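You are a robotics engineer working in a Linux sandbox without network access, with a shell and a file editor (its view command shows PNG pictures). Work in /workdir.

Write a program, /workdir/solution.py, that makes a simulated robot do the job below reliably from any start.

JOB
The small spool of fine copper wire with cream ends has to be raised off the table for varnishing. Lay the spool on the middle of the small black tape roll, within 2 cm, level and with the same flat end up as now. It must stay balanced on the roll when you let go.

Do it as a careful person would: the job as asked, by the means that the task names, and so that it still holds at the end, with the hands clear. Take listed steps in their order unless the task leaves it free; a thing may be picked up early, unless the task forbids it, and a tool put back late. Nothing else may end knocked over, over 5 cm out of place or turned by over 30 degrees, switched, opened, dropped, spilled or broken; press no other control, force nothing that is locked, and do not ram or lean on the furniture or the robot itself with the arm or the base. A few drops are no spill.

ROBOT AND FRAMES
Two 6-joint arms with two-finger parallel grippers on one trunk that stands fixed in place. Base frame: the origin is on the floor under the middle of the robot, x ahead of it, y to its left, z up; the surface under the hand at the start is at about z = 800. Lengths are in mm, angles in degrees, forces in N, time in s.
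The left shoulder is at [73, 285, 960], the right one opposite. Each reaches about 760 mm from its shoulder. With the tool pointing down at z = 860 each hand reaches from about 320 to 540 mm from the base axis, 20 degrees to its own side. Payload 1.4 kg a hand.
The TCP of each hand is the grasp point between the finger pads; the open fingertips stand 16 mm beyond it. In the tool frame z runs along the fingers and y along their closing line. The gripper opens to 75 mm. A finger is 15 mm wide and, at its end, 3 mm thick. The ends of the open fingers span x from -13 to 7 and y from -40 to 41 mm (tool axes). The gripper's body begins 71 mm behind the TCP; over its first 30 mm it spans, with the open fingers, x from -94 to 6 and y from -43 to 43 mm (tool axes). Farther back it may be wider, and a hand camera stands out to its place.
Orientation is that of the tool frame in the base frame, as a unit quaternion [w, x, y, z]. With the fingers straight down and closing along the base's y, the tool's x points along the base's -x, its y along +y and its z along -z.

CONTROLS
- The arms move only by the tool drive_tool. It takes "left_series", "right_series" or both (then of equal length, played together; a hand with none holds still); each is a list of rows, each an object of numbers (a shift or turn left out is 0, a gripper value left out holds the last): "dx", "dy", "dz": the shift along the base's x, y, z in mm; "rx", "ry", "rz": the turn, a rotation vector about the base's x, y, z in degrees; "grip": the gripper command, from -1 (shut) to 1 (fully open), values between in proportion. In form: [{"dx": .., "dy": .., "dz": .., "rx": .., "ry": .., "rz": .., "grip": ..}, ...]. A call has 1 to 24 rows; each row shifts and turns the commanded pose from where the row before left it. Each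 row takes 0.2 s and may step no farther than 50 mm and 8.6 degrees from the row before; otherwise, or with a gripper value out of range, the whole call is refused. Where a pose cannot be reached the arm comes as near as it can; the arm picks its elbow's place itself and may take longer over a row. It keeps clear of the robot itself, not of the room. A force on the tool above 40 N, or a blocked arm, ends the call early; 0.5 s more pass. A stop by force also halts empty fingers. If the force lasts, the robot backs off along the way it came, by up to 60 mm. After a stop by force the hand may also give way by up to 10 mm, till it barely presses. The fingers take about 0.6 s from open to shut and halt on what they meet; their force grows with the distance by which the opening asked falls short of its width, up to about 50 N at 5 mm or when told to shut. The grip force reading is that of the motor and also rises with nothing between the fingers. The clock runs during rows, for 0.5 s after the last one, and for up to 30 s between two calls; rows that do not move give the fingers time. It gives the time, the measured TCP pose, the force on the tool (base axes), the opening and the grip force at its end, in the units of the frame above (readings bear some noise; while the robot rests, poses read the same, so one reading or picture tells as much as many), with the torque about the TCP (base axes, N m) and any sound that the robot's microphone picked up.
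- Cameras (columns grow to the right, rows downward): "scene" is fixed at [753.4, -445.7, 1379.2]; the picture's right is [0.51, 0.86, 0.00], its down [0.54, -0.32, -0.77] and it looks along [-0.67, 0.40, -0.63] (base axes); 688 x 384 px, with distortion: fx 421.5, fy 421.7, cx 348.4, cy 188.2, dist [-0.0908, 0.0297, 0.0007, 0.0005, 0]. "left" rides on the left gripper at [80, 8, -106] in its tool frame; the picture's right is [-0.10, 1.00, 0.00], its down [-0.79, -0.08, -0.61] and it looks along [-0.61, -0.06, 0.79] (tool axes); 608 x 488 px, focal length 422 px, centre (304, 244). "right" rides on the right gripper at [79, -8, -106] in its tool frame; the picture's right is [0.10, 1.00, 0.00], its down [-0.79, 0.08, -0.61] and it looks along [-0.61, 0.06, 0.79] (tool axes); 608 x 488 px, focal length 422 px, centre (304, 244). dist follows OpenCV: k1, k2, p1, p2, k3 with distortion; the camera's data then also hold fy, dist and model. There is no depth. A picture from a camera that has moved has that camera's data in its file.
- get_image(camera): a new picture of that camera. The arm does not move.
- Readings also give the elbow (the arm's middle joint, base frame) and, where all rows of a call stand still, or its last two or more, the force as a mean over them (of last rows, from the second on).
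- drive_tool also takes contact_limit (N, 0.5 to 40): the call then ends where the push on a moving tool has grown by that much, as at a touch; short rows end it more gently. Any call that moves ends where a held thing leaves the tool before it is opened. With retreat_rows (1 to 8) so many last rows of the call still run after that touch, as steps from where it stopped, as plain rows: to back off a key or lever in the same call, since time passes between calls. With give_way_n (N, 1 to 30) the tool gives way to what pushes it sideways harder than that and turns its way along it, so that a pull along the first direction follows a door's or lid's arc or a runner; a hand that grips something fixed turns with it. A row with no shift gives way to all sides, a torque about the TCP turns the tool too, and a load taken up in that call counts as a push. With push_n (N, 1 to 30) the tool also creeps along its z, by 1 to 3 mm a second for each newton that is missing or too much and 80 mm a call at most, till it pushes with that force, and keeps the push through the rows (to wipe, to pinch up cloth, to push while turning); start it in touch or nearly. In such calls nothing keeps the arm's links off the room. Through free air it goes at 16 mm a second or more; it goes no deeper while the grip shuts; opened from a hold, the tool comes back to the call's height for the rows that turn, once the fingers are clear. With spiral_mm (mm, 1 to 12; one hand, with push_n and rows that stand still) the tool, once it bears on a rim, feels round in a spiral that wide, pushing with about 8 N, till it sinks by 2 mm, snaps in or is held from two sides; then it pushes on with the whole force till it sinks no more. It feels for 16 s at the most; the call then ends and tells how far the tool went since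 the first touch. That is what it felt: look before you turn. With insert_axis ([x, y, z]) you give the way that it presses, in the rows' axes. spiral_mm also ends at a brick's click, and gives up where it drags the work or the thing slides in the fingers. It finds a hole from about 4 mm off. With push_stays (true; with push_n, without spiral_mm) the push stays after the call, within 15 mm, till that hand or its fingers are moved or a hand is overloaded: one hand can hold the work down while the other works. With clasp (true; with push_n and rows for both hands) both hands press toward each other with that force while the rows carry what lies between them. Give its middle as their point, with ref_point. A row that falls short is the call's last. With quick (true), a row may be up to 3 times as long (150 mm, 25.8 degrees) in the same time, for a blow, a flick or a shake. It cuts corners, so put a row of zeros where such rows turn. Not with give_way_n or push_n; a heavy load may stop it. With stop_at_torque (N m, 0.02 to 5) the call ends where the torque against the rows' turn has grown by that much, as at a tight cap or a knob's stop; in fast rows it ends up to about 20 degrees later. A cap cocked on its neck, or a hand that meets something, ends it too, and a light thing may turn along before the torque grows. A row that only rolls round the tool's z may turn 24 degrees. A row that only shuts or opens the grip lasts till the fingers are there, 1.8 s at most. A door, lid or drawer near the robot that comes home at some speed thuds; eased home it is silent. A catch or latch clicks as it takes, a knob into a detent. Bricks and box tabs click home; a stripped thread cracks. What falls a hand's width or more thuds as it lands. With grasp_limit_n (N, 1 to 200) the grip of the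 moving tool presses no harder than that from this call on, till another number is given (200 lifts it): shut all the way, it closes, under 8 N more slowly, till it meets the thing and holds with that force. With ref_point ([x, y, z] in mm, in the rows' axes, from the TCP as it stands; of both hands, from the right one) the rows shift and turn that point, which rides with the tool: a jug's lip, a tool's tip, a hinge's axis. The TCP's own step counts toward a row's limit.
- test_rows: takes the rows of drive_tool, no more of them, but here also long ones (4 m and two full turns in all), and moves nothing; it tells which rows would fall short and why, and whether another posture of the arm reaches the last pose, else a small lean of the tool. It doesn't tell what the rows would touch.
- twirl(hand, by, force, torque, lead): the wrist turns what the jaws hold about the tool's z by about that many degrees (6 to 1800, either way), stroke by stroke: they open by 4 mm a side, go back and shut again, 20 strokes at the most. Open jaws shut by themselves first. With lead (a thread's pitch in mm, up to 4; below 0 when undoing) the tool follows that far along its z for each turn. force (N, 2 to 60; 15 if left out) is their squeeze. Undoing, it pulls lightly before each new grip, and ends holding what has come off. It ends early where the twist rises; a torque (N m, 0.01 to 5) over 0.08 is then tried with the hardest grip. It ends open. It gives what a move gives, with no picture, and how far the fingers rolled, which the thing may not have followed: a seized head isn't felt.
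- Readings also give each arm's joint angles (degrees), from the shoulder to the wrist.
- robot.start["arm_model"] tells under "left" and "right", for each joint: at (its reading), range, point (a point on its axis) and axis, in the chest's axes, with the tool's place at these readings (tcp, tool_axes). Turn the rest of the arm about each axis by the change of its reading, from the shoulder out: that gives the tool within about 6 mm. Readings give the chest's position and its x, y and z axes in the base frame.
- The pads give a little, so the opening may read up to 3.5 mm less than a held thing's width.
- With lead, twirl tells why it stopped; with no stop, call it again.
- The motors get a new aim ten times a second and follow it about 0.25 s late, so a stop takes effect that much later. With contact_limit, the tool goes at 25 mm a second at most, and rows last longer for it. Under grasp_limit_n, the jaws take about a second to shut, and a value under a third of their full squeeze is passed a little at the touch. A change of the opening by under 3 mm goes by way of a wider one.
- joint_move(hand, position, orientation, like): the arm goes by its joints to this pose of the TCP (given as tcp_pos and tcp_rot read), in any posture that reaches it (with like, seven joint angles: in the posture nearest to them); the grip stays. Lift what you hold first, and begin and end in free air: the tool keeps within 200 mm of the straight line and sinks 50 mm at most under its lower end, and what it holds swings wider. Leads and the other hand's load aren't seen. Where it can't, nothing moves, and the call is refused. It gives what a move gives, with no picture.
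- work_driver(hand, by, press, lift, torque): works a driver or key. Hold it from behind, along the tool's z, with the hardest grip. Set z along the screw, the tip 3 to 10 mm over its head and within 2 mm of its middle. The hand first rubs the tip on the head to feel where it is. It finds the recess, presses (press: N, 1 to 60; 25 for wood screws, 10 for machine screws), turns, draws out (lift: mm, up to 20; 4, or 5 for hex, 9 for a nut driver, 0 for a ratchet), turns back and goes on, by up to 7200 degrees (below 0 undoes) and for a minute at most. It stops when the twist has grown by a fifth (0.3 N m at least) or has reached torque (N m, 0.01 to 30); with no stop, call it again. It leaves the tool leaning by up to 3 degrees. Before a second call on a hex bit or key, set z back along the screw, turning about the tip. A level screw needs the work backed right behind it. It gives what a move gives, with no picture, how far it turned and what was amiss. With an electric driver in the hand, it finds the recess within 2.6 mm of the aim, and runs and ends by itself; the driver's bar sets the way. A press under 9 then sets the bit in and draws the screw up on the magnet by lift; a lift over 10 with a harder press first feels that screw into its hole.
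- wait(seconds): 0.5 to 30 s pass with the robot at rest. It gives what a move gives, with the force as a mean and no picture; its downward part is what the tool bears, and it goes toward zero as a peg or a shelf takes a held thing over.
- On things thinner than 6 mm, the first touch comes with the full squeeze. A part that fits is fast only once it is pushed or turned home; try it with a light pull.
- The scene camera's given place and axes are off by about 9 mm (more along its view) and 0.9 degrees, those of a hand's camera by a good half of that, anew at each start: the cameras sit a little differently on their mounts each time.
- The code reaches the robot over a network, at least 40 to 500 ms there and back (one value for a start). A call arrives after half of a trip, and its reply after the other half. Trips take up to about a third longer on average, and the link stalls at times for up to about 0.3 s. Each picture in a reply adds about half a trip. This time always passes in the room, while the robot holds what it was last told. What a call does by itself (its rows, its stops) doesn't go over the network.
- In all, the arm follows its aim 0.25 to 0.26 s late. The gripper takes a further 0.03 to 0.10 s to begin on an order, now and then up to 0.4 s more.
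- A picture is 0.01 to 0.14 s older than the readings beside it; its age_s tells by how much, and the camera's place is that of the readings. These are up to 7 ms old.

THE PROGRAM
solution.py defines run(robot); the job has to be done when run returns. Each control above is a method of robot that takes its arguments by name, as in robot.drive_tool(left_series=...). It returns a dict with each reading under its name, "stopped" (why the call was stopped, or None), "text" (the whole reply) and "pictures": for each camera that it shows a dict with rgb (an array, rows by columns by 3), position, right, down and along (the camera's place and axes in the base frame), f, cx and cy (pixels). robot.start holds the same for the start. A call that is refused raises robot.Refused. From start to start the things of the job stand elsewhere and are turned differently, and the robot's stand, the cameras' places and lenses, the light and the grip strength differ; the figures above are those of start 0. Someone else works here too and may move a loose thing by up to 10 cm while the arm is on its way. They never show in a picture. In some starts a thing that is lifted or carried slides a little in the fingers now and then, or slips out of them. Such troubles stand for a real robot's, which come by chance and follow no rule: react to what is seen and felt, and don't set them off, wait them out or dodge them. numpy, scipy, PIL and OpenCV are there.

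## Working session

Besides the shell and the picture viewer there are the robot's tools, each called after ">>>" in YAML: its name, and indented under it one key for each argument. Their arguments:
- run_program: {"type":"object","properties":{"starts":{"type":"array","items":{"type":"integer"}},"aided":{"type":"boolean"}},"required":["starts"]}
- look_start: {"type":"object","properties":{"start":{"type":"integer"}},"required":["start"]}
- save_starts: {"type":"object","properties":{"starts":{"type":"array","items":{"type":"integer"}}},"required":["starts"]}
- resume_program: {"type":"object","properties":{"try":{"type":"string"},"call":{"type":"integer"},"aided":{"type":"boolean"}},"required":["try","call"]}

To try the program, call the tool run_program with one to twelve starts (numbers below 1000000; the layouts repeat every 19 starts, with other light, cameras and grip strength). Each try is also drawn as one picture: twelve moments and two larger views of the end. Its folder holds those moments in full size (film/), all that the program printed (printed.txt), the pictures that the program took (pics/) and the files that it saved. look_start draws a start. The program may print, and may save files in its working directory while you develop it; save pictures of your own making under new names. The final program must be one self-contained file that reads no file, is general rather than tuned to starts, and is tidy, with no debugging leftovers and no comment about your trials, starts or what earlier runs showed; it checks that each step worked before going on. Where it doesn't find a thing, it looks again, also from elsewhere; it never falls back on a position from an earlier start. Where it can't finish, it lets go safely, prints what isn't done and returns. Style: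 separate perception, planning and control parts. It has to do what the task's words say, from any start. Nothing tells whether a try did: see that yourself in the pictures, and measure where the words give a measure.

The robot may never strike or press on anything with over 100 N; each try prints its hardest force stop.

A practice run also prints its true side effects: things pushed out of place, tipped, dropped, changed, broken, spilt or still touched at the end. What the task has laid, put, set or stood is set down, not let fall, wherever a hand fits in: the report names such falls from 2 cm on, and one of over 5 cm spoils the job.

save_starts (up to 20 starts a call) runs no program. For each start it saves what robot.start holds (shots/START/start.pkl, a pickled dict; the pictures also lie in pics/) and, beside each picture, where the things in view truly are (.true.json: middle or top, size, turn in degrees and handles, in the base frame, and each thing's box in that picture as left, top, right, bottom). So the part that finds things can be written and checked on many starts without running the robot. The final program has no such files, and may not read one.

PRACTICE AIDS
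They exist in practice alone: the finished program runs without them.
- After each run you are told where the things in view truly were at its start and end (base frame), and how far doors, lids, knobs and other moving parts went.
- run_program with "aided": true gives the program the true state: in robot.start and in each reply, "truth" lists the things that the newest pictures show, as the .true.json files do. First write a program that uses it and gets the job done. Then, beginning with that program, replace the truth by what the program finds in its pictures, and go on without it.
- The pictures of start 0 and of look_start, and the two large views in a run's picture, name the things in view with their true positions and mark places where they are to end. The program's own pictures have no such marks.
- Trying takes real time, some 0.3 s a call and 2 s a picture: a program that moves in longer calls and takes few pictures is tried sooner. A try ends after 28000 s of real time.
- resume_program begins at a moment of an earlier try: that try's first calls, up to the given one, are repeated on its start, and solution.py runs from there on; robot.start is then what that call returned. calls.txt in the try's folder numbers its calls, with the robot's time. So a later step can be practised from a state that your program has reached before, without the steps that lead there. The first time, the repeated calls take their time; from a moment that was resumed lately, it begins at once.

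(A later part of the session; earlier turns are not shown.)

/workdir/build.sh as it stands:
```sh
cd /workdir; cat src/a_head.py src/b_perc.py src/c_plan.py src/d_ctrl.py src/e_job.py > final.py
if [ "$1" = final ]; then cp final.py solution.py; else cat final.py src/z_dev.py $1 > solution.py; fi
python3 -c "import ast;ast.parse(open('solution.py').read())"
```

>>> run_program:
  starts: [100,101,102,103,104,105,106,107,108,109,110,111]
  aided: false

```text
start 100: the program ran to its end; ended at 95 s after 56 calls; force stops 0; side effects: none; picture: runs/018_start100/film.png
truly, at the start (base frame, mm): copper crossover coil middle [390.0, 224.0, 813.0], turned -115.0 degrees; small black tape roll middle [404.0, 18.0, 807.0], turned 158.0 degrees; blue tape roll middle [400.0, -123.0, 818.0], turned -90.0 degrees; maple glue block middle [570.0, 0.0, 816.0], turned 0.0 degrees; sponge middle [575.0, 428.0, 816.0]; bamboo glue block middle [610.0, -75.0, 816.0], turned -62.0 degrees; front parallel clamp handle middle [263.0, 627.0, 844.0], turned to 0.0 degrees (shut -2880.0, open 2880.0); green trigger clamp middle [635.0, 240.0, 817.0], turned -90.0 degrees; long trigger clamp release button middle [213.0, 667.0, 1081.0], slid to -0.0 (shut 0.0, open 5.0); green trigger clamp jaw middle [682.0, 193.0, 814.0], slid to 120.0 (shut 0.0, open 150.0); grey water bowl middle [590.0, 548.0, 830.0], turned -90.0 degrees; front parallel clamp release button middle [210.0, 674.0, 844.0], slid to -0.0 (shut 0.0, open 5.0); green trigger clamp release button middle [687.0, 131.0, 814.0], slid to -0.0 (shut 0.0, open 5.0)
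truly, at the end (base frame, mm): copper crossover coil middle [406.0, 16.0, 828.0], turned -148.0 degrees; small black tape roll middle [405.0, 17.0, 807.0], turned 158.0 degrees; blue tape roll middle [400.0, -123.0, 818.0], turned -90.0 degrees; maple glue block middle [570.0, 0.0, 816.0], turned 0.0 degrees; bamboo glue block middle [610.0, -75.0, 816.0], turned -62.0 degrees; sanding block middle [595.0, -200.0, 815.0], turned -114.0 degrees; green trigger clamp jaw middle [682.0, 193.0, 814.0], slid to 120.0 (shut 0.0, open 150.0); green trigger clamp middle [635.0, 240.0, 817.0], turned -90.0 degrees; short walnut brace middle [600.0, -320.0, 815.0], turned -74.0 degrees; bamboo panel middle [745.0, -185.0, 809.0], turned -90.0 degrees
truly, parts that move: front parallel clamp handle turns from -2880 (shut) to 2880 (open) degrees: 0 at the start, 0 to 0 on the way, 0 at the end; long trigger clamp release button slides from 0 (shut) to 5 (open) mm: -0 at the start, -0 to -0 on the way, -0 at the end; green trigger clamp jaw slides from 0 (shut) to 150 (open) mm: 120 at the start, 120 to 120 on the way, 120 at the end; front parallel clamp release button slides from 0 (shut) to 5 (open) mm: -0 at the start, -0 to -0 on the way, -0 at the end; green trigger clamp release button slides from 0 (shut) to 5 (open) mm: -0 at the start, -0 to -0 on the way, -0 at the end; green trigger clamp trigger turns from 0 (shut) to 22 (open) degrees: -0 at the start, -0 to -0 on the way, -0 at the end
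Trouble: the spool has been moved.
Done: the spool lies on the tape roll, 2.4 mm off the roll's middle and tilted by 0.7 degrees.

start 101: the program ran to its end; ended at 57 s after 41 calls; force stops 0; side effects: none; picture: runs/018_start101/film.png
truly, at the start (base frame, mm): copper crossover coil middle [374.0, -30.0, 813.0], turned -106.0 degrees; small black tape roll middle [244.0, 27.0, 807.0], turned -68.0 degrees; blue tape roll middle [319.0, -200.0, 818.0], turned -90.0 degrees; sanding block middle [545.0, -200.0, 815.0], turned -114.0 degrees; maple glue block middle [520.0, 0.0, 816.0], turned 0.0 degrees; bamboo glue block middle [560.0, -75.0, 816.0], turned -62.0 degrees; short walnut brace middle [550.0, -320.0, 815.0], turned -74.0 degrees; green trigger clamp release button middle [637.0, 131.0, 814.0], slid to -0.0 (shut 0.0, open 5.0); green trigger clamp jaw middle [632.0, 193.0, 814.0], slid to 120.0 (shut 0.0, open 150.0); bamboo panel middle [695.0, -185.0, 809.0], turned -90.0 degrees; glue dish middle [680.0, 0.0, 817.0], turned -90.0 degrees
truly, at the end (base frame, mm): copper crossover coil middle [244.0, 33.0, 828.0], turned -83.0 degrees; small black tape roll middle [244.0, 28.0, 807.0], turned -69.0 degrees; blue tape roll middle [319.0, -200.0, 818.0], turned -90.0 degrees; maple glue block middle [520.0, 0.0, 816.0], turned 0.0 degrees; bamboo glue block middle [560.0, -75.0, 816.0], turned -62.0 degrees; sponge middle [525.0, 428.0, 816.0]; sanding block middle [545.0, -200.0, 815.0], turned -114.0 degrees; green trigger clamp middle [585.0, 240.0, 817.0], turned -90.0 degrees; green trigger clamp release button middle [637.0, 131.0, 814.0], slid to -0.0 (shut 0.0, open 5.0); green trigger clamp jaw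 middle [632.0, 193.0, 814.0], slid to 120.0 (shut 0.0, open 150.0)
truly, parts that move: green trigger clamp release button slides from 0 (shut) to 5 (open) mm: -0 at the start, -0 to -0 on the way, -0 at the end; green trigger clamp jaw slides from 0 (shut) to 150 (open) mm: 120 at the start, 120 to 120 on the way, 120 at the end; green trigger clamp trigger turns from 0 (shut) to 22 (open) degrees: -0 at the start, -0 to -0 on the way, -0 at the end
Done: the spool lies on the tape roll, 5.8 mm off the roll's middle and tilted by 0.9 degrees.

start 102: the program ran to its end; ended at 66 s after 51 calls; force stops 0; side effects: none; picture: runs/018_start102/film.png
truly, at the start (base frame, mm): copper crossover coil middle [409.0, 365.0, 813.0], turned 96.0 degrees; small black tape roll middle [497.0, 217.0, 807.0], turned 160.0 degrees; blue tape roll middle [400.0, -4.0, 818.0], turned -90.0 degrees; maple glue block middle [570.0, 0.0, 816.0], turned 0.0 degrees; long trigger clamp release button middle [213.0, 667.0, 1081.0], slid to -0.0 (shut 0.0, open 5.0); front parallel clamp handle middle [263.0, 627.0, 844.0], turned to 0.0 degrees (shut -2880.0, open 2880.0); sponge middle [575.0, 428.0, 816.0]; bamboo glue block middle [610.0, -75.0, 816.0], turned -62.0 degrees; long trigger clamp trigger middle [213.0, 687.0, 1128.0], turned to -0.0 degrees (shut 0.0, open 22.0); front parallel clamp release button middle [210.0, 674.0, 844.0], slid to -0.0 (shut 0.0, open 5.0); sanding block middle [595.0, -200.0, 815.0], turned -114.0 degrees; long trigger clamp jaw middle [213.0, 729.0, 1078.0], slid to 444.8 (shut 0.0, open 610.0); green trigger clamp middle [635.0, 240.0, 817.0], turned -90.0 degrees; grey water bowl middle [590.0, 548.0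, 830.0], turned -90.0 degrees
truly, at the end (base frame, mm): copper crossover coil middle [500.0, 215.0, 828.0], turned 85.0 degrees; small black tape roll middle [497.0, 217.0, 807.0], turned 160.0 degrees; green trigger clamp jaw middle [682.0, 193.0, 814.0], slid to 120.0 (shut 0.0, open 150.0); green trigger clamp middle [635.0, 240.0, 817.0], turned -90.0 degrees; green trigger clamp release button middle [687.0, 131.0, 814.0], slid to -0.0 (shut 0.0, open 5.0); sponge middle [575.0, 428.0, 816.0]; maple glue block middle [570.0, 0.0, 816.0], turned 0.0 degrees; blue tape roll middle [400.0, -4.0, 818.0], turned -90.0 degrees; green trigger clamp trigger middle [734.0, 151.0, 813.0], turned to -0.0 degrees (shut 0.0, open 22.0); bamboo glue block middle [610.0, -75.0, 816.0], turned -62.0 degrees; pencil middle [800.0, 200.0, 804.0], turned -87.0 degrees; glue dish middle [730.0, 0.0, 817.0], turned -90.0 degrees; grey water bowl middle [590.0, 548.0, 830.0], turned -90.0 degrees; sanding block middle [595.0, -200.0, 815.0], turned -114.0 degrees; paint brush middle [835.0, 30.0, 806.0], turned -85.0 degrees; short walnut brace middle [600.0, -320.0, 815.0], turned -74.0 degrees
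truly, parts that move: long trigger clamp release button slides from 0 (shut) to 5 (open) mm: -0 at the start, -0 to -0 on the way, -0 at the end; front parallel clamp handle turns from -2880 (shut) to 2880 (open) degrees: 0 at the start, 0 to 0 on the way, 0 at the end; long trigger clamp trigger turns from 0 (shut) to 22 (open) degrees: -0 at the start, -0 to -0 on the way, -0 at the end; front parallel clamp release button slides from 0 (shut) to 5 (open) mm: -0 at the start, -0 to -0 on the way, -0 at the end; long trigger clamp jaw slides from 0 (shut) to 610 (open) mm: 444.8 at the start, 444.8 to 444.8 on the way, 444.8 at the end; green trigger clamp jaw slides from 0 (shut) to 150 (open) mm: 120 at the start, 120 to 120 on the way, 120 at the end; green trigger clamp release button slides from 0 (shut) to 5 (open) mm: -0 at the start, -0 to -0 on the way, -0 at the end; green trigger clamp trigger turns from 0 (shut) to 22 (open) degrees: -0 at the start, -0 to -0 on the way, -0 at the end
Trouble: the spool has been moved.
Done: the spool lies on the tape roll, 4.0 mm off the roll's middle and tilted by 0.6 degrees.

start 103: the program ran to its end; ended at 282 s after 196 calls; force stops 0; side effects: none; picture: runs/018_start103/film.png
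truly, at the start (base frame, mm): copper crossover coil middle [443.0, 58.0, 813.0], turned -88.0 degrees; small black tape roll middle [315.0, 76.0, 807.0], turned 83.0 degrees; blue tape roll middle [382.0, -150.0, 818.0], turned -90.0 degrees; maple glue block middle [620.0, 50.0, 816.0], turned 0.0 degrees; sanding block middle [645.0, -150.0, 815.0], turned -114.0 degrees; bamboo glue block middle [660.0, -25.0, 816.0], turned -62.0 degrees
truly, at the end (base frame, mm): copper crossover coil middle [425.0, 67.0, 813.0], turned -88.0 degrees; small black tape roll middle [315.0, 76.0, 807.0], turned 83.0 degrees; blue tape roll middle [382.0, -150.0, 818.0], turned -90.0 degrees; sanding block middle [645.0, -150.0, 815.0], turned -114.0 degrees; bamboo glue block middle [660.0, -25.0, 816.0], turned -62.0 degrees; maple glue block middle [620.0, 50.0, 816.0], turned 0.0 degrees; short walnut brace middle [650.0, -270.0, 815.0], turned -74.0 degrees; bamboo panel middle [795.0, -135.0, 809.0], turned -90.0 degrees; glue dish middle [780.0, 50.0, 817.0], turned -90.0 degrees; blue shop rag middle [701.0, -444.0, 801.0]; green trigger clamp release button middle [737.0, 181.0, 814.0], slid to -0.0 (shut 0.0, open 5.0)
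truly, parts that move: green trigger clamp jaw slides from 0 (shut) to 150 (open) mm: 120 at the start, 120 to 120 on the way, 120 at the end; green trigger clamp release button slides from 0 (shut) to 5 (open) mm: -0 at the start, -0 to -0 on the way, -0 at the end; green trigger clamp trigger turns from 0 (shut) to 22 (open) degrees: -0 at the start, -0 to -0 on the way, -0 at the end
Trouble: the left arm can't reach [671. 217. 826.].
Trouble: the left arm can't reach [661. 216. 860.].
Trouble: no bare spot for the tape roll is seen on the table.
Trouble: the spool isn't where it seemed to be.
Trouble: the spool is nowhere to be seen.
Trouble: the spool isn't where it seemed to be.
Trouble: the spool is nowhere to be seen.
Not done: the spool does not lie on the tape roll.
Not done: the tape roll is not back in its place.

start 104: the program ran to its end; ended at 116 s after 98 calls; force stops 0; side effects: none; picture: runs/018_start104/film.png
truly, at the start (base frame, mm): copper crossover coil middle [418.0, 118.0, 813.0], turned 13.0 degrees; small black tape roll middle [342.0, 84.0, 807.0], turned -88.0 degrees; blue tape roll middle [450.0, -80.0, 818.0], turned -90.0 degrees; front parallel clamp handle middle [313.0, 577.0, 844.0], turned to 0.0 degrees (shut -2880.0, open 2880.0); long trigger clamp release button middle [263.0, 617.0, 1081.0], slid to -0.0 (shut 0.0, open 5.0); maple glue block middle [620.0, -50.0, 816.0], turned 0.0 degrees; sponge middle [625.0, 378.0, 816.0]; long trigger clamp trigger middle [263.0, 636.0, 1128.0], turned to -0.0 degrees (shut 0.0, open 22.0); front parallel clamp release button middle [260.0, 624.0, 844.0], slid to -0.0 (shut 0.0, open 5.0); bamboo glue block middle [660.0, -125.0, 816.0], turned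 -62.0 degrees; long trigger clamp jaw middle [263.0, 679.0, 1078.0], slid to 444.8 (shut 0.0, open 610.0); green trigger clamp middle [685.0, 190.0, 817.0], turned -90.0 degrees; side parallel clamp jaw middle [220.0, 674.0, 886.0], slid to 626.3 (shut 0.0, open 660.0)
truly, at the end (base frame, mm): copper crossover coil middle [320.0, 68.0, 828.0], turned -50.0 degrees; small black tape roll middle [319.0, 68.0, 807.0], turned -85.0 degrees; blue tape roll middle [450.0, -80.0, 818.0], turned -90.0 degrees; maple glue block middle [620.0, -50.0, 816.0], turned 0.0 degrees; bamboo glue block middle [660.0, -125.0, 816.0], turned -62.0 degrees; green trigger clamp jaw middle [732.0, 143.0, 814.0], slid to 120.0 (shut 0.0, open 150.0); green trigger clamp release button middle [737.0, 81.0, 814.0], slid to -0.0 (shut 0.0, open 5.0)
truly, parts that move: front parallel clamp handle turns from -2880 (shut) to 2880 (open) degrees: 0 at the start, 0 to 0 on the way, 0 at the end; long trigger clamp release button slides from 0 (shut) to 5 (open) mm: -0 at the start, -0 to -0 on the way, -0 at the end; long trigger clamp trigger turns from 0 (shut) to 22 (open) degrees: -0 at the start, -0 to -0 on the way, -0 at the end; front parallel clamp release button slides from 0 (shut) to 5 (open) mm: -0 at the start, -0 to -0 on the way, -0 at the end; long trigger clamp jaw slides from 0 (shut) to 610 (open) mm: 444.8 at the start, 444.8 to 444.8 on the way, 444.8 at the end; side parallel clamp jaw slides from 0 (shut) to 660 (open) mm: 626.3 at the start, 626.3 to 626.3 on the way, 626.3 at the end; green trigger clamp jaw slides from 0 (shut) to 150 (open) mm: 120 at the start, 120 to 120 on the way, 120 at the end; green trigger clamp release button slides from 0 (shut) to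 5 (open) mm: -0 at the start, -0 to -0 on the way, -0 at the end
Trouble: the left arm was stopped: stopped in row 6 (left hand): the held thing left the tool; the commanded pose is now the measured one.
Trouble: the spool isn't seen in the fingers.
Done: the spool lies on the tape roll, 1.3 mm off the roll's middle and tilted by 0.4 degrees.

start 105: the program ran to its end; ended at 73 s after 51 calls; force stops 0; side effects: none; picture: runs/018_start105/film.png
truly, at the start (base frame, mm): copper crossover coil middle [408.0, 177.0, 813.0], turned 105.0 degrees; small black tape roll middle [372.0, 6.0, 807.0], turned -156.0 degrees; blue tape roll middle [450.0, -140.0, 818.0], turned -90.0 degrees; front parallel clamp handle middle [313.0, 577.0, 844.0], turned to 0.0 degrees (shut -2880.0, open 2880.0); long trigger clamp release button middle [263.0, 617.0, 1081.0], slid to -0.0 (shut 0.0, open 5.0); long trigger clamp trigger middle [263.0, 636.0, 1128.0], turned to -0.0 degrees (shut 0.0, open 22.0); sponge middle [625.0, 378.0, 816.0]; front parallel clamp release button middle [260.0, 624.0, 844.0], slid to -0.0 (shut 0.0, open 5.0); maple glue block middle [620.0, -50.0, 816.0], turned 0.0 degrees; long trigger clamp jaw middle [263.0, 679.0, 1078.0], slid to 444.8 (shut 0.0, open 610.0); side parallel clamp jaw middle [220.0, 674.0, 886.0], slid to 626.3 (shut 0.0, open 660.0); front parallel clamp jaw middle [270.0, 676.0, 844.0], slid to 444.9 (shut 0.0, open 600.0); grey water bowl middle [640.0, 498.0, 830.0], turned -90.0 degrees; green trigger clamp middle [685.0, 190.0, 817.0], turned -90.0 degrees; bamboo glue block middle [660.0, -125.0, 816.0], turned -62.0 degrees
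truly, at the end (base frame, mm): copper crossover coil middle [375.0, 2.0, 828.0], turned 92.0 degrees; small black tape roll middle [372.0, 6.0, 807.0], turned -156.0 degrees; blue tape roll middle [450.0, -140.0, 818.0], turned -90.0 degrees; maple glue block middle [620.0, -50.0, 816.0], turned 0.0 degrees; bamboo glue block middle [660.0, -125.0, 816.0], turned -62.0 degrees; sanding block middle [645.0, -250.0, 815.0], turned -114.0 degrees; green trigger clamp jaw middle [732.0, 143.0, 814.0], slid to 120.0 (shut 0.0, open 150.0); green trigger clamp middle [685.0, 190.0, 817.0], turned -90.0 degrees
truly, parts that move: front parallel clamp handle turns from -2880 (shut) to 2880 (open) degrees: 0 at the start, 0 to 0 on the way, 0 at the end; long trigger clamp release button slides from 0 (shut) to 5 (open) mm: -0 at the start, -0 to -0 on the way, -0 at the end; long trigger clamp trigger turns from 0 (shut) to 22 (open) degrees: -0 at the start, -0 to -0 on the way, -0 at the end; front parallel clamp release button slides from 0 (shut) to 5 (open) mm: -0 at the start, -0 to -0 on the way, -0 at the end; long trigger clamp jaw slides from 0 (shut) to 610 (open) mm: 444.8 at the start, 444.8 to 444.8 on the way, 444.8 at the end; side parallel clamp jaw slides from 0 (shut) to 660 (open) mm: 626.3 at the start, 626.3 to 626.3 on the way, 626.3 at the end; front parallel clamp jaw slides from 0 (shut) to 600 (open) mm: 444.9 at the start, 444.9 to 444.9 on the way, 444.9 at the end; green trigger clamp jaw slides from 0 (shut) to 150 (open) mm: 120 at the start, 120 to 120 on the way, 120 at the end
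Trouble: the spool has been moved.
Done: the spool lies on the tape roll, 3.8 mm off the roll's middle and tilted by 0.5 degrees.

start 106: the program ran to its end; ended at 129 s after 85 calls; force stops 0; side effects: none; picture: runs/018_start106/film.png
truly, at the start (base frame, mm): copper crossover coil middle [501.0, 182.0, 813.0], turned -73.0 degrees; small black tape roll middle [622.0, -114.0, 807.0], turned -168.0 degrees; side parallel clamp release button middle [268.0, 565.0, 886.0], slid to -0.0 (shut 0.0, open 5.0); side parallel clamp handle middle [222.0, 618.0, 887.0], turned to -0.0 degrees (shut -2880.0, open 2880.0); side parallel clamp jaw middle [320.0, 574.0, 886.0], slid to 626.3 (shut 0.0, open 660.0); long trigger clamp release button middle [363.0, 517.0, 1081.0], slid to -0.0 (shut 0.0, open 5.0); short trigger clamp middle [334.0, 666.0, 843.0], turned -54.0 degrees; long trigger clamp jaw middle [363.0, 579.0, 1078.0], slid to 444.8 (shut 0.0, open 610.0); front parallel clamp release button middle [360.0, 524.0, 844.0], slid to -0.0 (shut 0.0, open 5.0); long trigger clamp trigger middle [363.0, 536.0, 1128.0], turned to -0.0 degrees (shut 0.0, open 22.0); front parallel clamp jaw middle [370.0, 576.0, 844.0], slid to 444.9 (shut 0.0, open 600.0); front parallel clamp handle middle [413.0, 477.0, 844.0], turned to 0.0 degrees (shut -2880.0, open 2880.0); short trigger clamp jaw middle [290.0, 665.0, 774.0], slid to 217.8 (shut 0.0, open 300.0); short trigger clamp trigger middle [236.0, 664.0, 731.0], turned to -0.0 degrees (shut 0.0, open 22.0); short trigger clamp release button middle [284.0, 664.0, 712.0], slid to -0.0 (shut 0.0, open 5.0); blue tape roll middle [550.0, -227.0, 818.0], turned -90.0 degrees
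truly, at the end (base frame, mm): copper crossover coil middle [624.0, -114.0, 828.0], turned -110.0 degrees; small black tape roll middle [624.0, -114.0, 807.0], turned -168.0 degrees; blue tape roll middle [550.0, -227.0, 818.0], turned -90.0 degrees; maple glue block middle [720.0, -150.0, 816.0], turned 0.0 degrees; bamboo glue block middle [760.0, -225.0, 816.0], turned -62.0 degrees; green trigger clamp release button middle [837.0, -19.0, 814.0], slid to -0.0 (shut 0.0, open 5.0); sanding block middle [745.0, -350.0, 815.0], turned -114.0 degrees; glue dish middle [880.0, -150.0, 817.0], turned -90.0 degrees; green trigger clamp jaw middle [832.0, 43.0, 814.0], slid to 120.0 (shut 0.0, open 150.0); green trigger clamp trigger middle [884.0, 1.0, 813.0], turned to -0.0 degrees (shut 0.0, open 22.0); long trigger clamp release button middle [363.0, 517.0, 1081.0], slid to -0.0 (shut 0.0, open 5.0); front parallel clamp handle middle [413.0, 477.0, 844.0], turned to 0.0 degrees (shut -2880.0, open 2880.0); front parallel clamp release button middle [360.0, 524.0, 844.0], slid to -0.0 (shut 0.0, open 5.0); long trigger clamp trigger middle [363.0, 536.0, 1128.0], turned to -0.0 degrees (shut 0.0, open 22.0); side parallel clamp jaw middle [320.0, 574.0, 886.0], slid to 626.3 (shut 0.0, open 660.0); green trigger clamp middle [785.0, 90.0, 817.0], turned -90.0 degrees
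truly, parts that move: side parallel clamp release button slides from 0 (shut) to 5 (open) mm: -0 at the start, -0 to -0 on the way, -0 at the end; side parallel clamp handle turns from -2880 (shut) to 2880 (open) degrees: -0 at the start, -0 to -0 on the way, -0 at the end; side parallel clamp jaw slides from 0 (shut) to 660 (open) mm: 626.3 at the start, 626.3 to 626.3 on the way, 626.3 at the end; long trigger clamp release button slides from 0 (shut) to 5 (open) mm: -0 at the start, -0 to -0 on the way, -0 at the end; long trigger clamp jaw slides from 0 (shut) to 610 (open) mm: 444.8 at the start, 444.8 to 444.8 on the way, 444.8 at the end; front parallel clamp release button slides from 0 (shut) to 5 (open) mm: -0 at the start, -0 to -0 on the way, -0 at the end; long trigger clamp trigger turns from 0 (shut) to 22 (open) degrees: -0 at the start, -0 to -0 on the way, -0 at the end; front parallel clamp jaw slides from 0 (shut) to 600 (open) mm: 444.9 at the start, 444.9 to 444.9 on the way, 444.9 at the end
Done: the spool lies on the tape roll, 2.1 mm off the roll's middle and tilted by 0.6 degrees.

start 107: the program ran to its end; ended at 120 s after 81 calls; force stops 0; side effects: none; picture: runs/018_start107/film.png
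truly, at the start (base frame, mm): copper crossover coil middle [398.0, 258.0, 813.0], turned 55.0 degrees; small black tape roll middle [531.0, -79.0, 807.0], turned -105.0 degrees; blue tape roll middle [450.0, -102.0, 818.0], turned -90.0 degrees; maple glue block middle [620.0, 50.0, 816.0], turned 0.0 degrees; sanding block middle [645.0, -150.0, 815.0], turned -114.0 degrees; bamboo glue block middle [660.0, -25.0, 816.0], turned -62.0 degrees
truly, at the end (base frame, mm): copper crossover coil middle [532.0, -78.0, 828.0], turned 16.0 degrees; small black tape roll middle [531.0, -79.0, 807.0], turned -105.0 degrees; blue tape roll middle [450.0, -102.0, 818.0], turned -90.0 degrees; sanding block middle [645.0, -150.0, 815.0], turned -114.0 degrees; bamboo glue block middle [660.0, -25.0, 816.0], turned -62.0 degrees; maple glue block middle [620.0, 50.0, 816.0], turned 0.0 degrees; short walnut brace middle [650.0, -270.0, 815.0], turned -74.0 degrees; bamboo panel middle [795.0, -135.0, 809.0], turned -90.0 degrees; glue dish middle [780.0, 50.0, 817.0], turned -90.0 degrees; green trigger clamp trigger middle [784.0, 201.0, 813.0], turned to -0.0 degrees (shut 0.0, open 22.0); green trigger clamp jaw middle [732.0, 243.0, 814.0], slid to 120.0 (shut 0.0, open 150.0); paint brush middle [885.0, 80.0, 806.0], turned -85.0 degrees; blue shop rag middle [701.0, -444.0, 801.0]; wax tin middle [950.0, -85.0, 812.0], turned -90.0 degrees
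truly, parts that move: green trigger clamp jaw slides from 0 (shut) to 150 (open) mm: 120 at the start, 120 to 120 on the way, 120 at the end; green trigger clamp release button slides from 0 (shut) to 5 (open) mm: -0 at the start, -0 to -0 on the way, -0 at the end; green trigger clamp trigger turns from 0 (shut) to 22 (open) degrees: -0 at the start, -0 to -0 on the way, -0 at the end
Done: the spool lies on the tape roll, 0.9 mm off the roll's middle and tilted by 0.5 degrees.

start 108: the program ran to its end; ended at 71 s after 48 calls; force stops 0; side effects: none; picture: runs/018_start108/film.png
truly, at the start (base frame, mm): copper crossover coil middle [429.0, 100.0, 813.0], turned -29.0 degrees; small black tape roll middle [461.0, -204.0, 807.0], turned -98.0 degrees; blue tape roll middle [450.0, -299.0, 818.0], turned -90.0 degrees; front parallel clamp handle middle [313.0, 627.0, 844.0], turned to 0.0 degrees (shut -2880.0, open 2880.0); sanding block middle [645.0, -200.0, 815.0], turned -114.0 degrees; short walnut brace middle [650.0, -320.0, 815.0], turned -74.0 degrees; bamboo glue block middle [660.0, -75.0, 816.0], turned -62.0 degrees; sponge middle [625.0, 428.0, 816.0]; maple glue block middle [620.0, 0.0, 816.0], turned 0.0 degrees; grey water bowl middle [640.0, 548.0, 830.0], turned -90.0 degrees
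truly, at the end (base frame, mm): copper crossover coil middle [463.0, -204.0, 828.0], turned -23.0 degrees; blue tape roll middle [450.0, -299.0, 818.0], turned -90.0 degrees; sanding block middle [645.0, -200.0, 815.0], turned -114.0 degrees; short walnut brace middle [650.0, -320.0, 815.0], turned -74.0 degrees; front parallel clamp handle middle [313.0, 627.0, 844.0], turned to 0.0 degrees (shut -2880.0, open 2880.0); bamboo glue block middle [660.0, -75.0, 816.0], turned -62.0 degrees; maple glue block middle [620.0, 0.0, 816.0], turned 0.0 degrees; front parallel clamp jaw middle [270.0, 726.0, 844.0], slid to 444.9 (shut 0.0, open 600.0); bamboo panel middle [795.0, -185.0, 809.0], turned -90.0 degrees; blue shop rag middle [701.0, -494.0, 801.0]; sponge middle [625.0, 428.0, 816.0]; glue dish middle [780.0, 0.0, 817.0], turned -90.0 degrees; grey water bowl middle [640.0, 548.0, 830.0], turned -90.0 degrees
truly, parts that move: front parallel clamp handle turns from -2880 (shut) to 2880 (open) degrees: 0 at the start, 0 to 0 on the way, 0 at the end; green trigger clamp release button slides from 0 (shut) to 5 (open) mm: -0 at the start, -0 to -0 on the way, -0 at the end; green trigger clamp jaw slides from 0 (shut) to 150 (open) mm: 120 at the start, 120 to 120 on the way, 120 at the end; green trigger clamp trigger turns from 0 (shut) to 22 (open) degrees: -0 at the start, -0 to -0 on the way, -0 at the end; front parallel clamp jaw slides from 0 (shut) to 600 (open) mm: 444.9 at the start, 444.9 to 444.9 on the way, 444.9 at the end
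Done: the spool lies on the tape roll, 1.6 mm off the roll's middle and tilted by 0.9 degrees.

start 109: the program ran to its end; ended at 57 s after 41 calls; force stops 0; side effects: none; picture: runs/018_start109/film.png
truly, at the start (base frame, mm): copper crossover coil middle [396.0, 153.0, 813.0], turned -80.0 degrees; small black tape roll middle [375.0, 15.0, 807.0], turned -40.0 degrees; blue tape roll middle [391.0, -200.0, 818.0], turned -90.0 degrees; maple glue block middle [620.0, 0.0, 816.0], turned 0.0 degrees; front parallel clamp handle middle [313.0, 627.0, 844.0], turned to 0.0 degrees (shut -2880.0, open 2880.0); bamboo glue block middle [660.0, -75.0, 816.0], turned -62.0 degrees; sanding block middle [645.0, -200.0, 815.0], turned -114.0 degrees; green trigger clamp middle [685.0, 240.0, 817.0], turned -90.0 degrees
truly, at the end (base frame, mm): copper crossover coil middle [377.0, 12.0, 828.0], turned -107.0 degrees; small black tape roll middle [375.0, 15.0, 807.0], turned -40.0 degrees; blue tape roll middle [391.0, -200.0, 818.0], turned -90.0 degrees; maple glue block middle [620.0, 0.0, 816.0], turned 0.0 degrees; bamboo glue block middle [660.0, -75.0, 816.0], turned -62.0 degrees; sanding block middle [645.0, -200.0, 815.0], turned -114.0 degrees; glue dish middle [780.0, 0.0, 817.0], turned -90.0 degrees
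truly, parts that move: front parallel clamp handle turns from -2880 (shut) to 2880 (open) degrees: 0 at the start, 0 to 0 on the way, 0 at the end; green trigger clamp release button slides from 0 (shut) to 5 (open) mm: -0 at the start, -0 to -0 on the way, -0 at the end; green trigger clamp jaw slides from 0 (shut) to 150 (open) mm: 120 at the start, 120 to 120 on the way, 120 at the end; green trigger clamp trigger turns from 0 (shut) to 22 (open) degrees: -0 at the start, -0 to -0 on the way, -0 at the end
Done: the spool lies on the tape roll, 3.2 mm off the roll's middle and tilted by 0.7 degrees.

start 110: the program ran to its end; ended at 77 s after 42 calls; force stops 0; side effects: none; picture: runs/018_start110/film.png
truly, at the start (base frame, mm): copper crossover coil middle [429.0, 97.0, 813.0], turned 89.0 degrees; small black tape roll middle [498.0, 139.0, 807.0], turned -161.0 degrees; blue tape roll middle [450.0, -66.0, 818.0], turned -90.0 degrees; maple glue block middle [620.0, 50.0, 816.0], turned 0.0 degrees; sanding block middle [645.0, -150.0, 815.0], turned -114.0 degrees; bamboo glue block middle [660.0, -25.0, 816.0], turned -62.0 degrees
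truly, at the end (base frame, mm): copper crossover coil middle [499.0, 140.0, 828.0], turned 98.0 degrees; small black tape roll middle [498.0, 139.0, 807.0], turned -161.0 degrees; maple glue block middle [620.0, 50.0, 816.0], turned 0.0 degrees; blue tape roll middle [450.0, -66.0, 818.0], turned -90.0 degrees; bamboo glue block middle [660.0, -25.0, 816.0], turned -62.0 degrees; green trigger clamp jaw middle [732.0, 243.0, 814.0], slid to 120.0 (shut 0.0, open 150.0); glue dish middle [780.0, 50.0, 817.0], turned -90.0 degrees; green trigger clamp middle [685.0, 290.0, 817.0], turned -90.0 degrees; sanding block middle [645.0, -150.0, 815.0], turned -114.0 degrees; paint brush middle [885.0, 80.0, 806.0], turned -85.0 degrees; bamboo panel middle [795.0, -135.0, 809.0], turned -90.0 degrees
truly, parts that move: green trigger clamp release button slides from 0 (shut) to 5 (open) mm: -0 at the start, -0 to -0 on the way, -0 at the end; green trigger clamp jaw slides from 0 (shut) to 150 (open) mm: 120 at the start, 120 to 120 on the way, 120 at the end; green trigger clamp trigger turns from 0 (shut) to 22 (open) degrees: -0 at the start, -0 to -0 on the way, -0 at the end
Done: the spool lies on the tape roll, 1.8 mm off the roll's middle and tilted by 0.3 degrees.

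start 111: the program ran to its end; ended at 62 s after 41 calls; force stops 0; side effects: none; picture: runs/018_start111/film.png
truly, at the start (base frame, mm): copper crossover coil middle [415.0, 145.0, 813.0], turned 160.0 degrees; small black tape roll middle [483.0, -12.0, 807.0], turned 160.0 degrees; blue tape roll middle [470.0, -200.0, 818.0], turned -90.0 degrees; maple glue block middle [570.0, 0.0, 816.0], turned 0.0 degrees; sponge middle [575.0, 428.0, 816.0]; green trigger clamp middle [635.0, 240.0, 817.0], turned -90.0 degrees; green trigger clamp jaw middle [682.0, 193.0, 814.0], slid to 120.0 (shut 0.0, open 150.0); bamboo glue block middle [610.0, -75.0, 816.0], turned -62.0 degrees; green trigger clamp release button middle [687.0, 131.0, 814.0], slid to -0.0 (shut 0.0, open 5.0); sanding block middle [595.0, -200.0, 815.0], turned -114.0 degrees; green trigger clamp trigger middle [734.0, 151.0, 813.0], turned to -0.0 degrees (shut 0.0, open 22.0); grey water bowl middle [590.0, 548.0, 830.0], turned -90.0 degrees
truly, at the end (base frame, mm): copper crossover coil middle [486.0, -14.0, 828.0], turned 169.0 degrees; small black tape roll middle [483.0, -12.0, 807.0], turned 160.0 degrees; maple glue block middle [570.0, 0.0, 816.0], turned 0.0 degrees; bamboo glue block middle [610.0, -75.0, 816.0], turned -62.0 degrees; blue tape roll middle [470.0, -200.0, 818.0], turned -90.0 degrees; sanding block middle [595.0, -200.0, 815.0], turned -114.0 degrees; green trigger clamp release button middle [687.0, 131.0, 814.0], slid to -0.0 (shut 0.0, open 5.0); glue dish middle [730.0, 0.0, 817.0], turned -90.0 degrees; green trigger clamp jaw middle [682.0, 193.0, 814.0], slid to 120.0 (shut 0.0, open 150.0); green trigger clamp trigger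 middle [734.0, 151.0, 813.0], turned to -0.0 degrees (shut 0.0, open 22.0); bamboo panel middle [745.0, -185.0, 809.0], turned -90.0 degrees; short walnut brace middle [600.0, -320.0, 815.0], turned -74.0 degrees; paint brush middle [835.0, 30.0, 806.0], turned -85.0 degrees; green trigger clamp middle [635.0, 240.0, 817.0], turned -90.0 degrees; pencil middle [800.0, 200.0, 804.0], turned -87.0 degrees
truly, parts that move: green trigger clamp jaw slides from 0 (shut) to 150 (open) mm: 120 at the start, 120 to 120 on the way, 120 at the end; green trigger clamp release button slides from 0 (shut) to 5 (open) mm: -0 at the start, -0 to -0 on the way, -0 at the end; green trigger clamp trigger turns from 0 (shut) to 22 (open) degrees: -0 at the start, -0 to -0 on the way, -0 at the end
Done: the spool lies on the tape roll, 3.5 mm off the roll's middle and tilted by 0.9 degrees.
```

View /workdir/runs/018_start103/film.png

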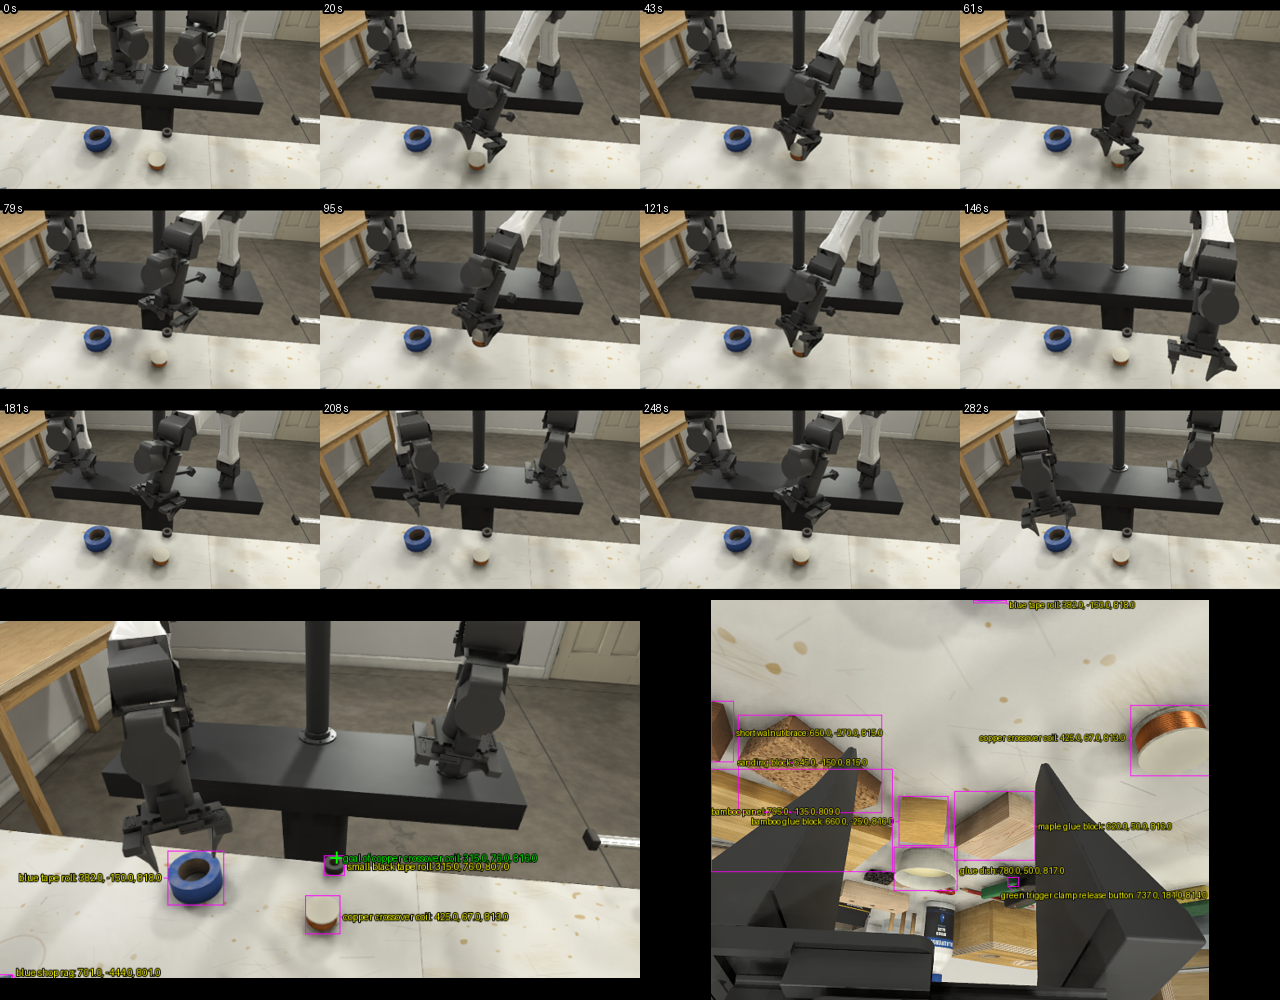

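```bash
cd /workdir && ls runs/018_start103 runs/018_start103/pics | head -100; cut -c1-200 runs/018_start103/calls.txt | head -80
```

```text
runs/018_start103:
calls.txt
film
film.png
pics
printed.txt
solution.py

runs/018_start103/pics:
000_left.json
000_left.png
000_right.json
000_right.png
000_scene.json
000_scene.png
004_left.json
004_left.png
007_left.json
007_left.png
011_left.json
011_left.png
014_left.json
014_left.png
016_left.json
016_left.png
019_left.json
019_left.png
041_left.json
041_left.png
043_left.json
043_left.png
074_left.json
074_left.png
077_left.json
077_left.png
082_left.json
082_left.png
084_left.json
084_left.png
087_left.json
087_left.png
089_left.json
089_left.png
092_left.json
092_left.png
114_left.json
114_left.png
116_left.json
116_left.png
146_left.json
146_left.png
149_left.json
149_left.png
151_left.json
151_left.png
154_left.json
154_left.png
157_left.json
157_left.png
160_left.json
160_left.png
162_left.json
162_left.png
165_left.json
165_left.png
167_left.json
167_left.png
168_scene.json
168_scene.png
170_scene.json
170_scene.png
172_left.json
172_left.png
174_left.json
174_left.png
176_left.json
176_left.png
179_left.json
179_left.png
182_right.json
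182_right.png
185_right.json
185_right.png
187_right.json
187_right.png
189_right.json
189_right.png
191_right.json
191_right.png
195_left.json
195_left.png
197_left.json
197_left.png
200_left.json
200_left.png
202_left.json
202_left.png
205_left.json
205_left.png
206_scene.json
1 6.5 s drive_tool
2 9.5 s drive_tool
3 9.6 s get_image
4 14.3 s drive_tool
5 14.4 s get_image
6 15.7 s test_rows
7 15.8 s test_rows
8 17.7 s drive_tool
9 17.8 s get_image
10 20.0 s drive_tool
11 20.1 s get_image
12 22.3 s drive_tool
13 22.4 s get_image
14 25.8 s drive_tool
15 25.9 s get_image
16 28.5 s drive_tool
17 29.7 s drive_tool
18 29.8 s test_rows
19 29.9 s test_rows
20 30.0 s test_rows
21 30.1 s test_rows
22 30.2 s test_rows
23 30.3 s test_rows
24 30.4 s test_rows
25 30.5 s test_rows
26 30.6 s test_rows
27 30.7 s test_rows
28 30.8 s test_rows
29 30.9 s test_rows
30 31.0 s test_rows
31 31.1 s test_rows
32 31.2 s test_rows
33 32.8 s wait
34 33.0 s test_rows
35 33.0 s test_rows
36 33.2 s get_image
37 34.4 s drive_tool
38 34.5 s get_image
39 36.4 s drive_tool
40 37.6 s drive_tool
41 38.9 s drive_tool
42 40.1 s drive_tool
43 41.3 s drive_tool
44 42.5 s drive_tool
45 43.7 s drive_tool
46 44.9 s drive_tool
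47 46.1 s drive_tool
48 47.3 s drive_tool
49 48.5 s drive_tool
50 49.7 s drive_tool
51 50.9 s drive_tool
52 52.1 s drive_tool
53 53.4 s drive_tool
54 54.6 s drive_tool
55 55.8 s drive_tool
56 57.0 s drive_tool
57 58.2 s drive_tool
58 59.4 s drive_tool
59 61.4 s drive_tool
60 63.4 s drive_tool
61 65.0 s drive_tool
62 67.4 s drive_tool
63 67.5 s get_image
64 73.0 s drive_tool
65 73.1 s get_image
66 78.5 s test_rows
67 78.6 s test_rows
68 80.5 s drive_tool
69 80.6 s get_image
70 82.8 s drive_tool
71 83.0 s get_image
72 84.3 s drive_tool
73 84.4 s get_image
74 86.6 s drive_tool
75 86.7 s get_image
76 90.1 s drive_tool
77 90.2 s get_image
78 93.7 s drive_tool
79 94.9 s drive_tool
80 95.0 s test_rows
```

```bash
cd /workdir && python3 - <<'E'
import cv2,numpy as np
d='runs/018_start103/pics/'
ims=[cv2.imread(d+n) for n in ('000_left.png','004_left.png','007_left.png','011_left.png','074_left.png','077_left.png')]
cv2.imwrite('/tmp/a.png',np.vstack([np.hstack(ims[:3]),np.hstack(ims[3:])]))
E
cat runs/018_start103/pics/004_left.json
```

```text
{"position": [423.7, 257.2, 965.8], "right": [0.1986, 0.9778, 0.0661], "down": [0.2206, -0.1103, 0.9691], "along": [0.955, -0.1779, -0.2376], "f": 421.6, "cx": 304.0, "cy": 244.0, "age_s": 0.049}
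```

View /tmp/a.png

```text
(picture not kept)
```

```bash
cd /workdir && sh build.sh
```

```text
(no output)
```

>>> run_program:
  starts: [103]
  aided: true

```text
start 103: the program ran to its end; ended at 801 s after 675 calls; force stops 0; side effects: none; picture: runs/019_start103/film.png
truly, at the start (base frame, mm): copper crossover coil middle [443.0, 58.0, 813.0], turned -88.0 degrees; small black tape roll middle [315.0, 76.0, 807.0], turned 83.0 degrees; blue tape roll middle [382.0, -150.0, 818.0], turned -90.0 degrees; maple glue block middle [620.0, 50.0, 816.0], turned 0.0 degrees; sanding block middle [645.0, -150.0, 815.0], turned -114.0 degrees; bamboo glue block middle [660.0, -25.0, 816.0], turned -62.0 degrees
truly, at the end (base frame, mm): copper crossover coil middle [668.0, 223.0, 828.0], turned -43.0 degrees; small black tape roll middle [315.0, 76.0, 807.0], turned 83.0 degrees; green trigger clamp jaw middle [732.0, 243.0, 814.0], slid to 120.0 (shut 0.0, open 150.0); green trigger clamp release button middle [737.0, 181.0, 814.0], slid to -0.0 (shut 0.0, open 5.0); green trigger clamp middle [685.0, 290.0, 817.0], turned -90.0 degrees; maple glue block middle [620.0, 50.0, 816.0], turned 0.0 degrees; blue tape roll middle [382.0, -150.0, 818.0], turned -90.0 degrees; green trigger clamp trigger middle [784.0, 201.0, 813.0], turned to -0.0 degrees (shut 0.0, open 22.0); bamboo glue block middle [660.0, -25.0, 816.0], turned -62.0 degrees; glue dish middle [780.0, 50.0, 817.0], turned -90.0 degrees; pencil middle [850.0, 250.0, 804.0], turned -87.0 degrees; scrap tray middle [795.0, 510.0, 815.0], turned 0.0 degrees; paint brush middle [885.0, 80.0, 806.0], turned -85.0 degrees; sanding block middle [645.0, -150.0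, 815.0], turned -114.0 degrees; glue bottle middle [970.0, 190.0, 887.0], turned -80.0 degrees; small speaker box middle [950.0, 380.0, 845.0], turned -90.0 degrees
truly, parts that move: green trigger clamp jaw slides from 0 (shut) to 150 (open) mm: 120 at the start, 120 to 120 on the way, 120 at the end; green trigger clamp release button slides from 0 (shut) to 5 (open) mm: -0 at the start, -0 to -0 on the way, -0 at the end; green trigger clamp trigger turns from 0 (shut) to 22 (open) degrees: -0 at the start, -0 to -0 on the way, -0 at the end
#9 Trouble: the spool has been moved.
#144 Trouble: the spool isn't seen on the roll.
#164 Trouble: the spool isn't where it seemed to be.
#186 Trouble: the spool or the roll is out of reach.
#209 Trouble: the spool or the roll is out of reach.
#232 Trouble: the spool or the roll is out of reach.
#255 Trouble: the spool or the roll is out of reach.
#278 Trouble: the spool or the roll is out of reach.
#301 Trouble: the spool or the roll is out of reach.
#324 Trouble: the spool or the roll is out of reach.
#347 Trouble: the spool or the roll is out of reach.
#394 Trouble: the left arm can't reach [677. 233. 811.].
#418 Trouble: the left arm can't reach [681. 235. 816.].
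#442 Trouble: the left arm can't reach [682. 234. 817.].
#466 Trouble: the left arm can't reach [681. 235. 816.].
#490 Trouble: the left arm can't reach [682. 235. 816.].
#514 Trouble: the left arm can't reach [683. 235. 818.].
#534 Trouble: the left arm can't reach [681. 236. 817.].
#554 Trouble: the left arm can't reach [681. 237. 816.].
#574 Trouble: the left arm can't reach [681. 236. 816.].
#594 Trouble: the left arm can't reach [680. 235. 814.].
#614 Trouble: the left arm can't reach [680. 235. 814.].
#634 Trouble: the left arm can't reach [680. 235. 814.].
#654 Trouble: the left arm can't reach [680. 236. 814.].
#674 Trouble: the left arm can't reach [681. 236. 815.].
#675 Not done: the spool does not lie on the tape roll.
#675 Not done: the tape roll is not back in its place.
```

```bash
cd /workdir && head -60 runs/019_start103/dev.txt | cut -c1-220; cat t1.py; ls shots | wc -l; ls runs | wc -l
```

```text
> survey
    {'spool': array([449.,  53., 800.]), 'tape roll': array([689., 217., 800.])}
#1 t5.9 r d[ -48.5 -183.7   -2.7] -> [221.9, -239, 980] F[3, 1.2, 0.7] w75.1 S[443, 58, 813] t0 R[315, 76, 807]  
#2 t8.9 l d[262.7  76.2 -52.6] -> [551.5, 233.9, 933.7] F[-4.5, -0.5, -0.4] w75.1 S[443, 58, 813] t0 R[315, 76, 807]  
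   #3 tape roll: [664.5 218.7 829.1] axis [-7.7  3.6] like 0.32 sup 0.48
#4 t14.2 l d[-157.4 -146.    -3.7] -> [400.2, 89.3, 922.4] F[-0.1, 0.4, -1.6] w75.1 S[443, 58, 813] t0 R[315, 76, 807]  
   #5 spool: [429.9  72.5 788.1] axis [ 7.3 -6.5] like 0.89 sup 0.92
> pick_up
> straddle
> choose_rotation
   yaw off -10 pitch 32
#8 t17.4 l d[  9.1   1.4 -69.6] -> [407.8, 88.9, 860.5] F[0.4, -0.6, 3.9] w75.1 S[449, 119, 813] t0 R[315, 76, 807]  
   #9 spool: [443.1 128.  794.5] axis [ 8.3 -6.7] like 0.62 sup 0.82
*** Trouble: the spool has been moved.
> clear_hand
#11 t21.5 l d[ 0.   0.  69.7] -> [405.7, 90.9, 919.2] F[0.2, -1, -3.4] w75.1 S[449, 119, 813] t0 R[315, 76, 807]  
> survey
    {'spool': array([443.1, 128. , 794.5]), 'tape roll': array([649.3, 225.9, 814. ])}
#12 t22.3 l d[ 0.   0.  10.8] -> [406.9, 90.2, 931.4] F[-1.3, 0, -2.8] w75.1 S[449, 119, 813] t0 R[315, 76, 807]  
#13 t24.7 l d[132.4 149.5  -1.4] -> [537.5, 237.3, 938.3] F[-5.3, 0.3, -1.8] w75.1 S[449, 119, 813] t0 R[315, 76, 807]  
   #14 tape roll: [638.7 229.  816.8] axis [1. 2.] like 0.32 sup 0.50
#15 t29.9 l d[-153.7  -82.7   -8.3] -> [389.4, 155.4, 926.7] F[4.6, -0.3, -0.2] w75.1 S[449, 119, 813] t0 R[315, 76, 807]  
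   #16 spool: [436.4 136.  785.6] axis [ 6.5 -6.9] like 0.87 sup 0.90
> pick_up
> straddle
> choose_rotation
   yaw off -20 pitch 31
#19 t32.5 l d[ 27.8  -1.4 -75.4] -> [415.5, 153.4, 857.7] F[-1, -0.8, 2.2] w75.1 S[449, 119, 813] t0 R[315, 76, 807]  
   #20 spool: [443.9 127.3 788.2] axis [ 7.6 -7.3] like 0.80 sup 0.89
#21 t33.8 l d[ 9.6 -8.3 -3.9] -> [419.4, 149.8, 848.2] F[-3.3, 1.3, 0.6] w75.1 S[449, 119, 813] t0 R[315, 76, 807]  
   #22 spool: [444.1 124.2 789.3] axis [ 7.4 -7.2] like 0.84 sup 0.89
#23 t35.2 l d[ 5.9 -7.7  6.7] -> [428.5, 141.4, 856.9] F[-3.4, 1.7, 1.8] w75.1 S[449, 119, 813] t0 R[315, 76, 807]  
   #24 spool: [443.1 125.2 791.2] axis [ 7.6 -7.5] like 0.75 sup 0.89
#25 t37.5 l d[  6.5  -8.7 -25. ] -> [431.6, 131.9, 830.9] F[-3.1, 2.3, 1] w75.1 S[449, 119, 813] t0 R[315, 76, 807]  
   #26 spool: [446.1 122.7 793.4] axis [ 6.9 -7.5] like 0.86 sup 0.83
#27 t39.0 l d[ 6.1 -1.7  3.3] -> [440.6, 128.9, 835.2] F[-0.5, 0.4, 0] w75.1 S[449, 119, 813] t0 R[315, 76, 807]  
   #28 spool: [445.8 124.  795.1] axis [ 6.9 -7.6] like 0.82 sup 0.82
#29 t40.4 l d[-3.2  2.6  0.7] -> [439.5, 129.8, 834.9] F[4.6, -0.6, -1.4] w75.1 S[449, 119, 813] t0 R[315, 76, 807]  
   #30 spool: [446.  123.6 794.7] axis [ 6.9 -7.5] like 0.83 sup 0.83
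#31 t42.4 l d[  7.8  -7.9 -21.8] -> [443, 125.8, 813.7] F[-3.9, 2.9, 0.8] w75.1 S[449, 119, 813] t0 R[315, 76, 807]  
   #32 spool: [448.4 119.8 795.2] axis [ 6.9 -7.3] like 0.95 sup 0.88
#33 t44.0 l d[ 6.7 -7.5 -0.1] -> [450.5, 118.2, 813.2] F[-3.6, 1.6, 1.2] w75.1 S[449, 119, 813] t0 R[315, 76, 807]  
   #34 spool: [448.4 119.6 797.1] axis [ 6.9 -6.8] like 0.96 sup 0.87
#35 t47.3 l d[0. 0. 0.] -> [452.1, 116.5, 814.4] F[-1.97, 1.26, 0.98] w52.2 S[449, 119, 813] t0 R[315, 76, 807]  
   #36 spool: [448.4 120.5 797.7] axis [ 7.  -7.3] like 0.96 sup 0.97
#37 t49.9 l d[ 0.   0.  54.4] -> [443.1, 120.6, 850.4] F[-0.6, -0.4, -5.6] w52.2 S[439, 123, 848] t3 R[315, 76, 807]  
#38 t51.1 l d[ 0.   0.  19.4] -> [443.8, 120.1, 870.4] F[0.5, 0.9, -3.5] w52.2 S[440, 122, 868] t3 R[315, 76, 807]  
   grip [13.3  0.4 11.5] [-37.8  -0.7 -43.1] mount [-1.2 -6.5  1.4] 0.5 1.0 lean [4.7 7.5 0.2]
> lay_on_roll
> carry
> choose_rotation
   yaw off 0 pitch 31
   way [[439, 124, 45], [506, 161, 45], [574, 197, 29], [641, 233, 29]]
   #41 spool: [438.8 124.5 854.1] axis [ 9.6 -8.6] like 0.99 sup 0.94
> check_grip
   top [-3.6 -0.2 -8.4]
#42 t52.9 l d[ 0.   0.  15.2] -> [444.8, 119.6, 885.3] F[-1.4, 1.2, -6.4] w52.2 S[441, 122, 883] t3 R[315, 76, 807]  
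#43 t54.7 l d[64.2 39.9 -4.7] -> [510, 156.1, 891.3] F[-0.6, -0.6, -2] w52.2 S[505, 156, 890] t11 R[315, 76, 807]  
   #44 spool: [507.8 157.  873.8] axis [-0.9 -0.6] like 0.90 sup 0.96
> check_grip
import sys,time
from mont import *
exec(open('src/a_head.py').read()+open('src/b_perc.py').read())
G=grid(np.arange(180,760,3.),np.arange(-520,520,3.),[800.])
for i in range(int(sys.argv[1]),79,2):
    s=load(i);T=truth(i);v=View(s['pictures']['scene']);t0=time.time();line=f'{i:2d}'
    for th,n in((Spool,'copper crossover coil'),(Roll,'small black tape roll')):
        f=search(v,th,G,count=3);c=np.array(T[n]['centre'])
        good=[x for x in f if apart(x.place,c)<50];bad=[x for x in f if apart(x.place,c)>=50]
        line+=f" | {good[0].likeness:.2f} d={apart(good[0].place,c):2.0f}" if good else ' | none     '
        line+=f" bad {bad[0].likeness:.2f} {bad[0].place[:2].astype(int)}"+(' !!!' if not good or bad[0].likeness>0.7*good[0].likeness else '')
    print(line,round(time.time()-t0,1))
79
77
```

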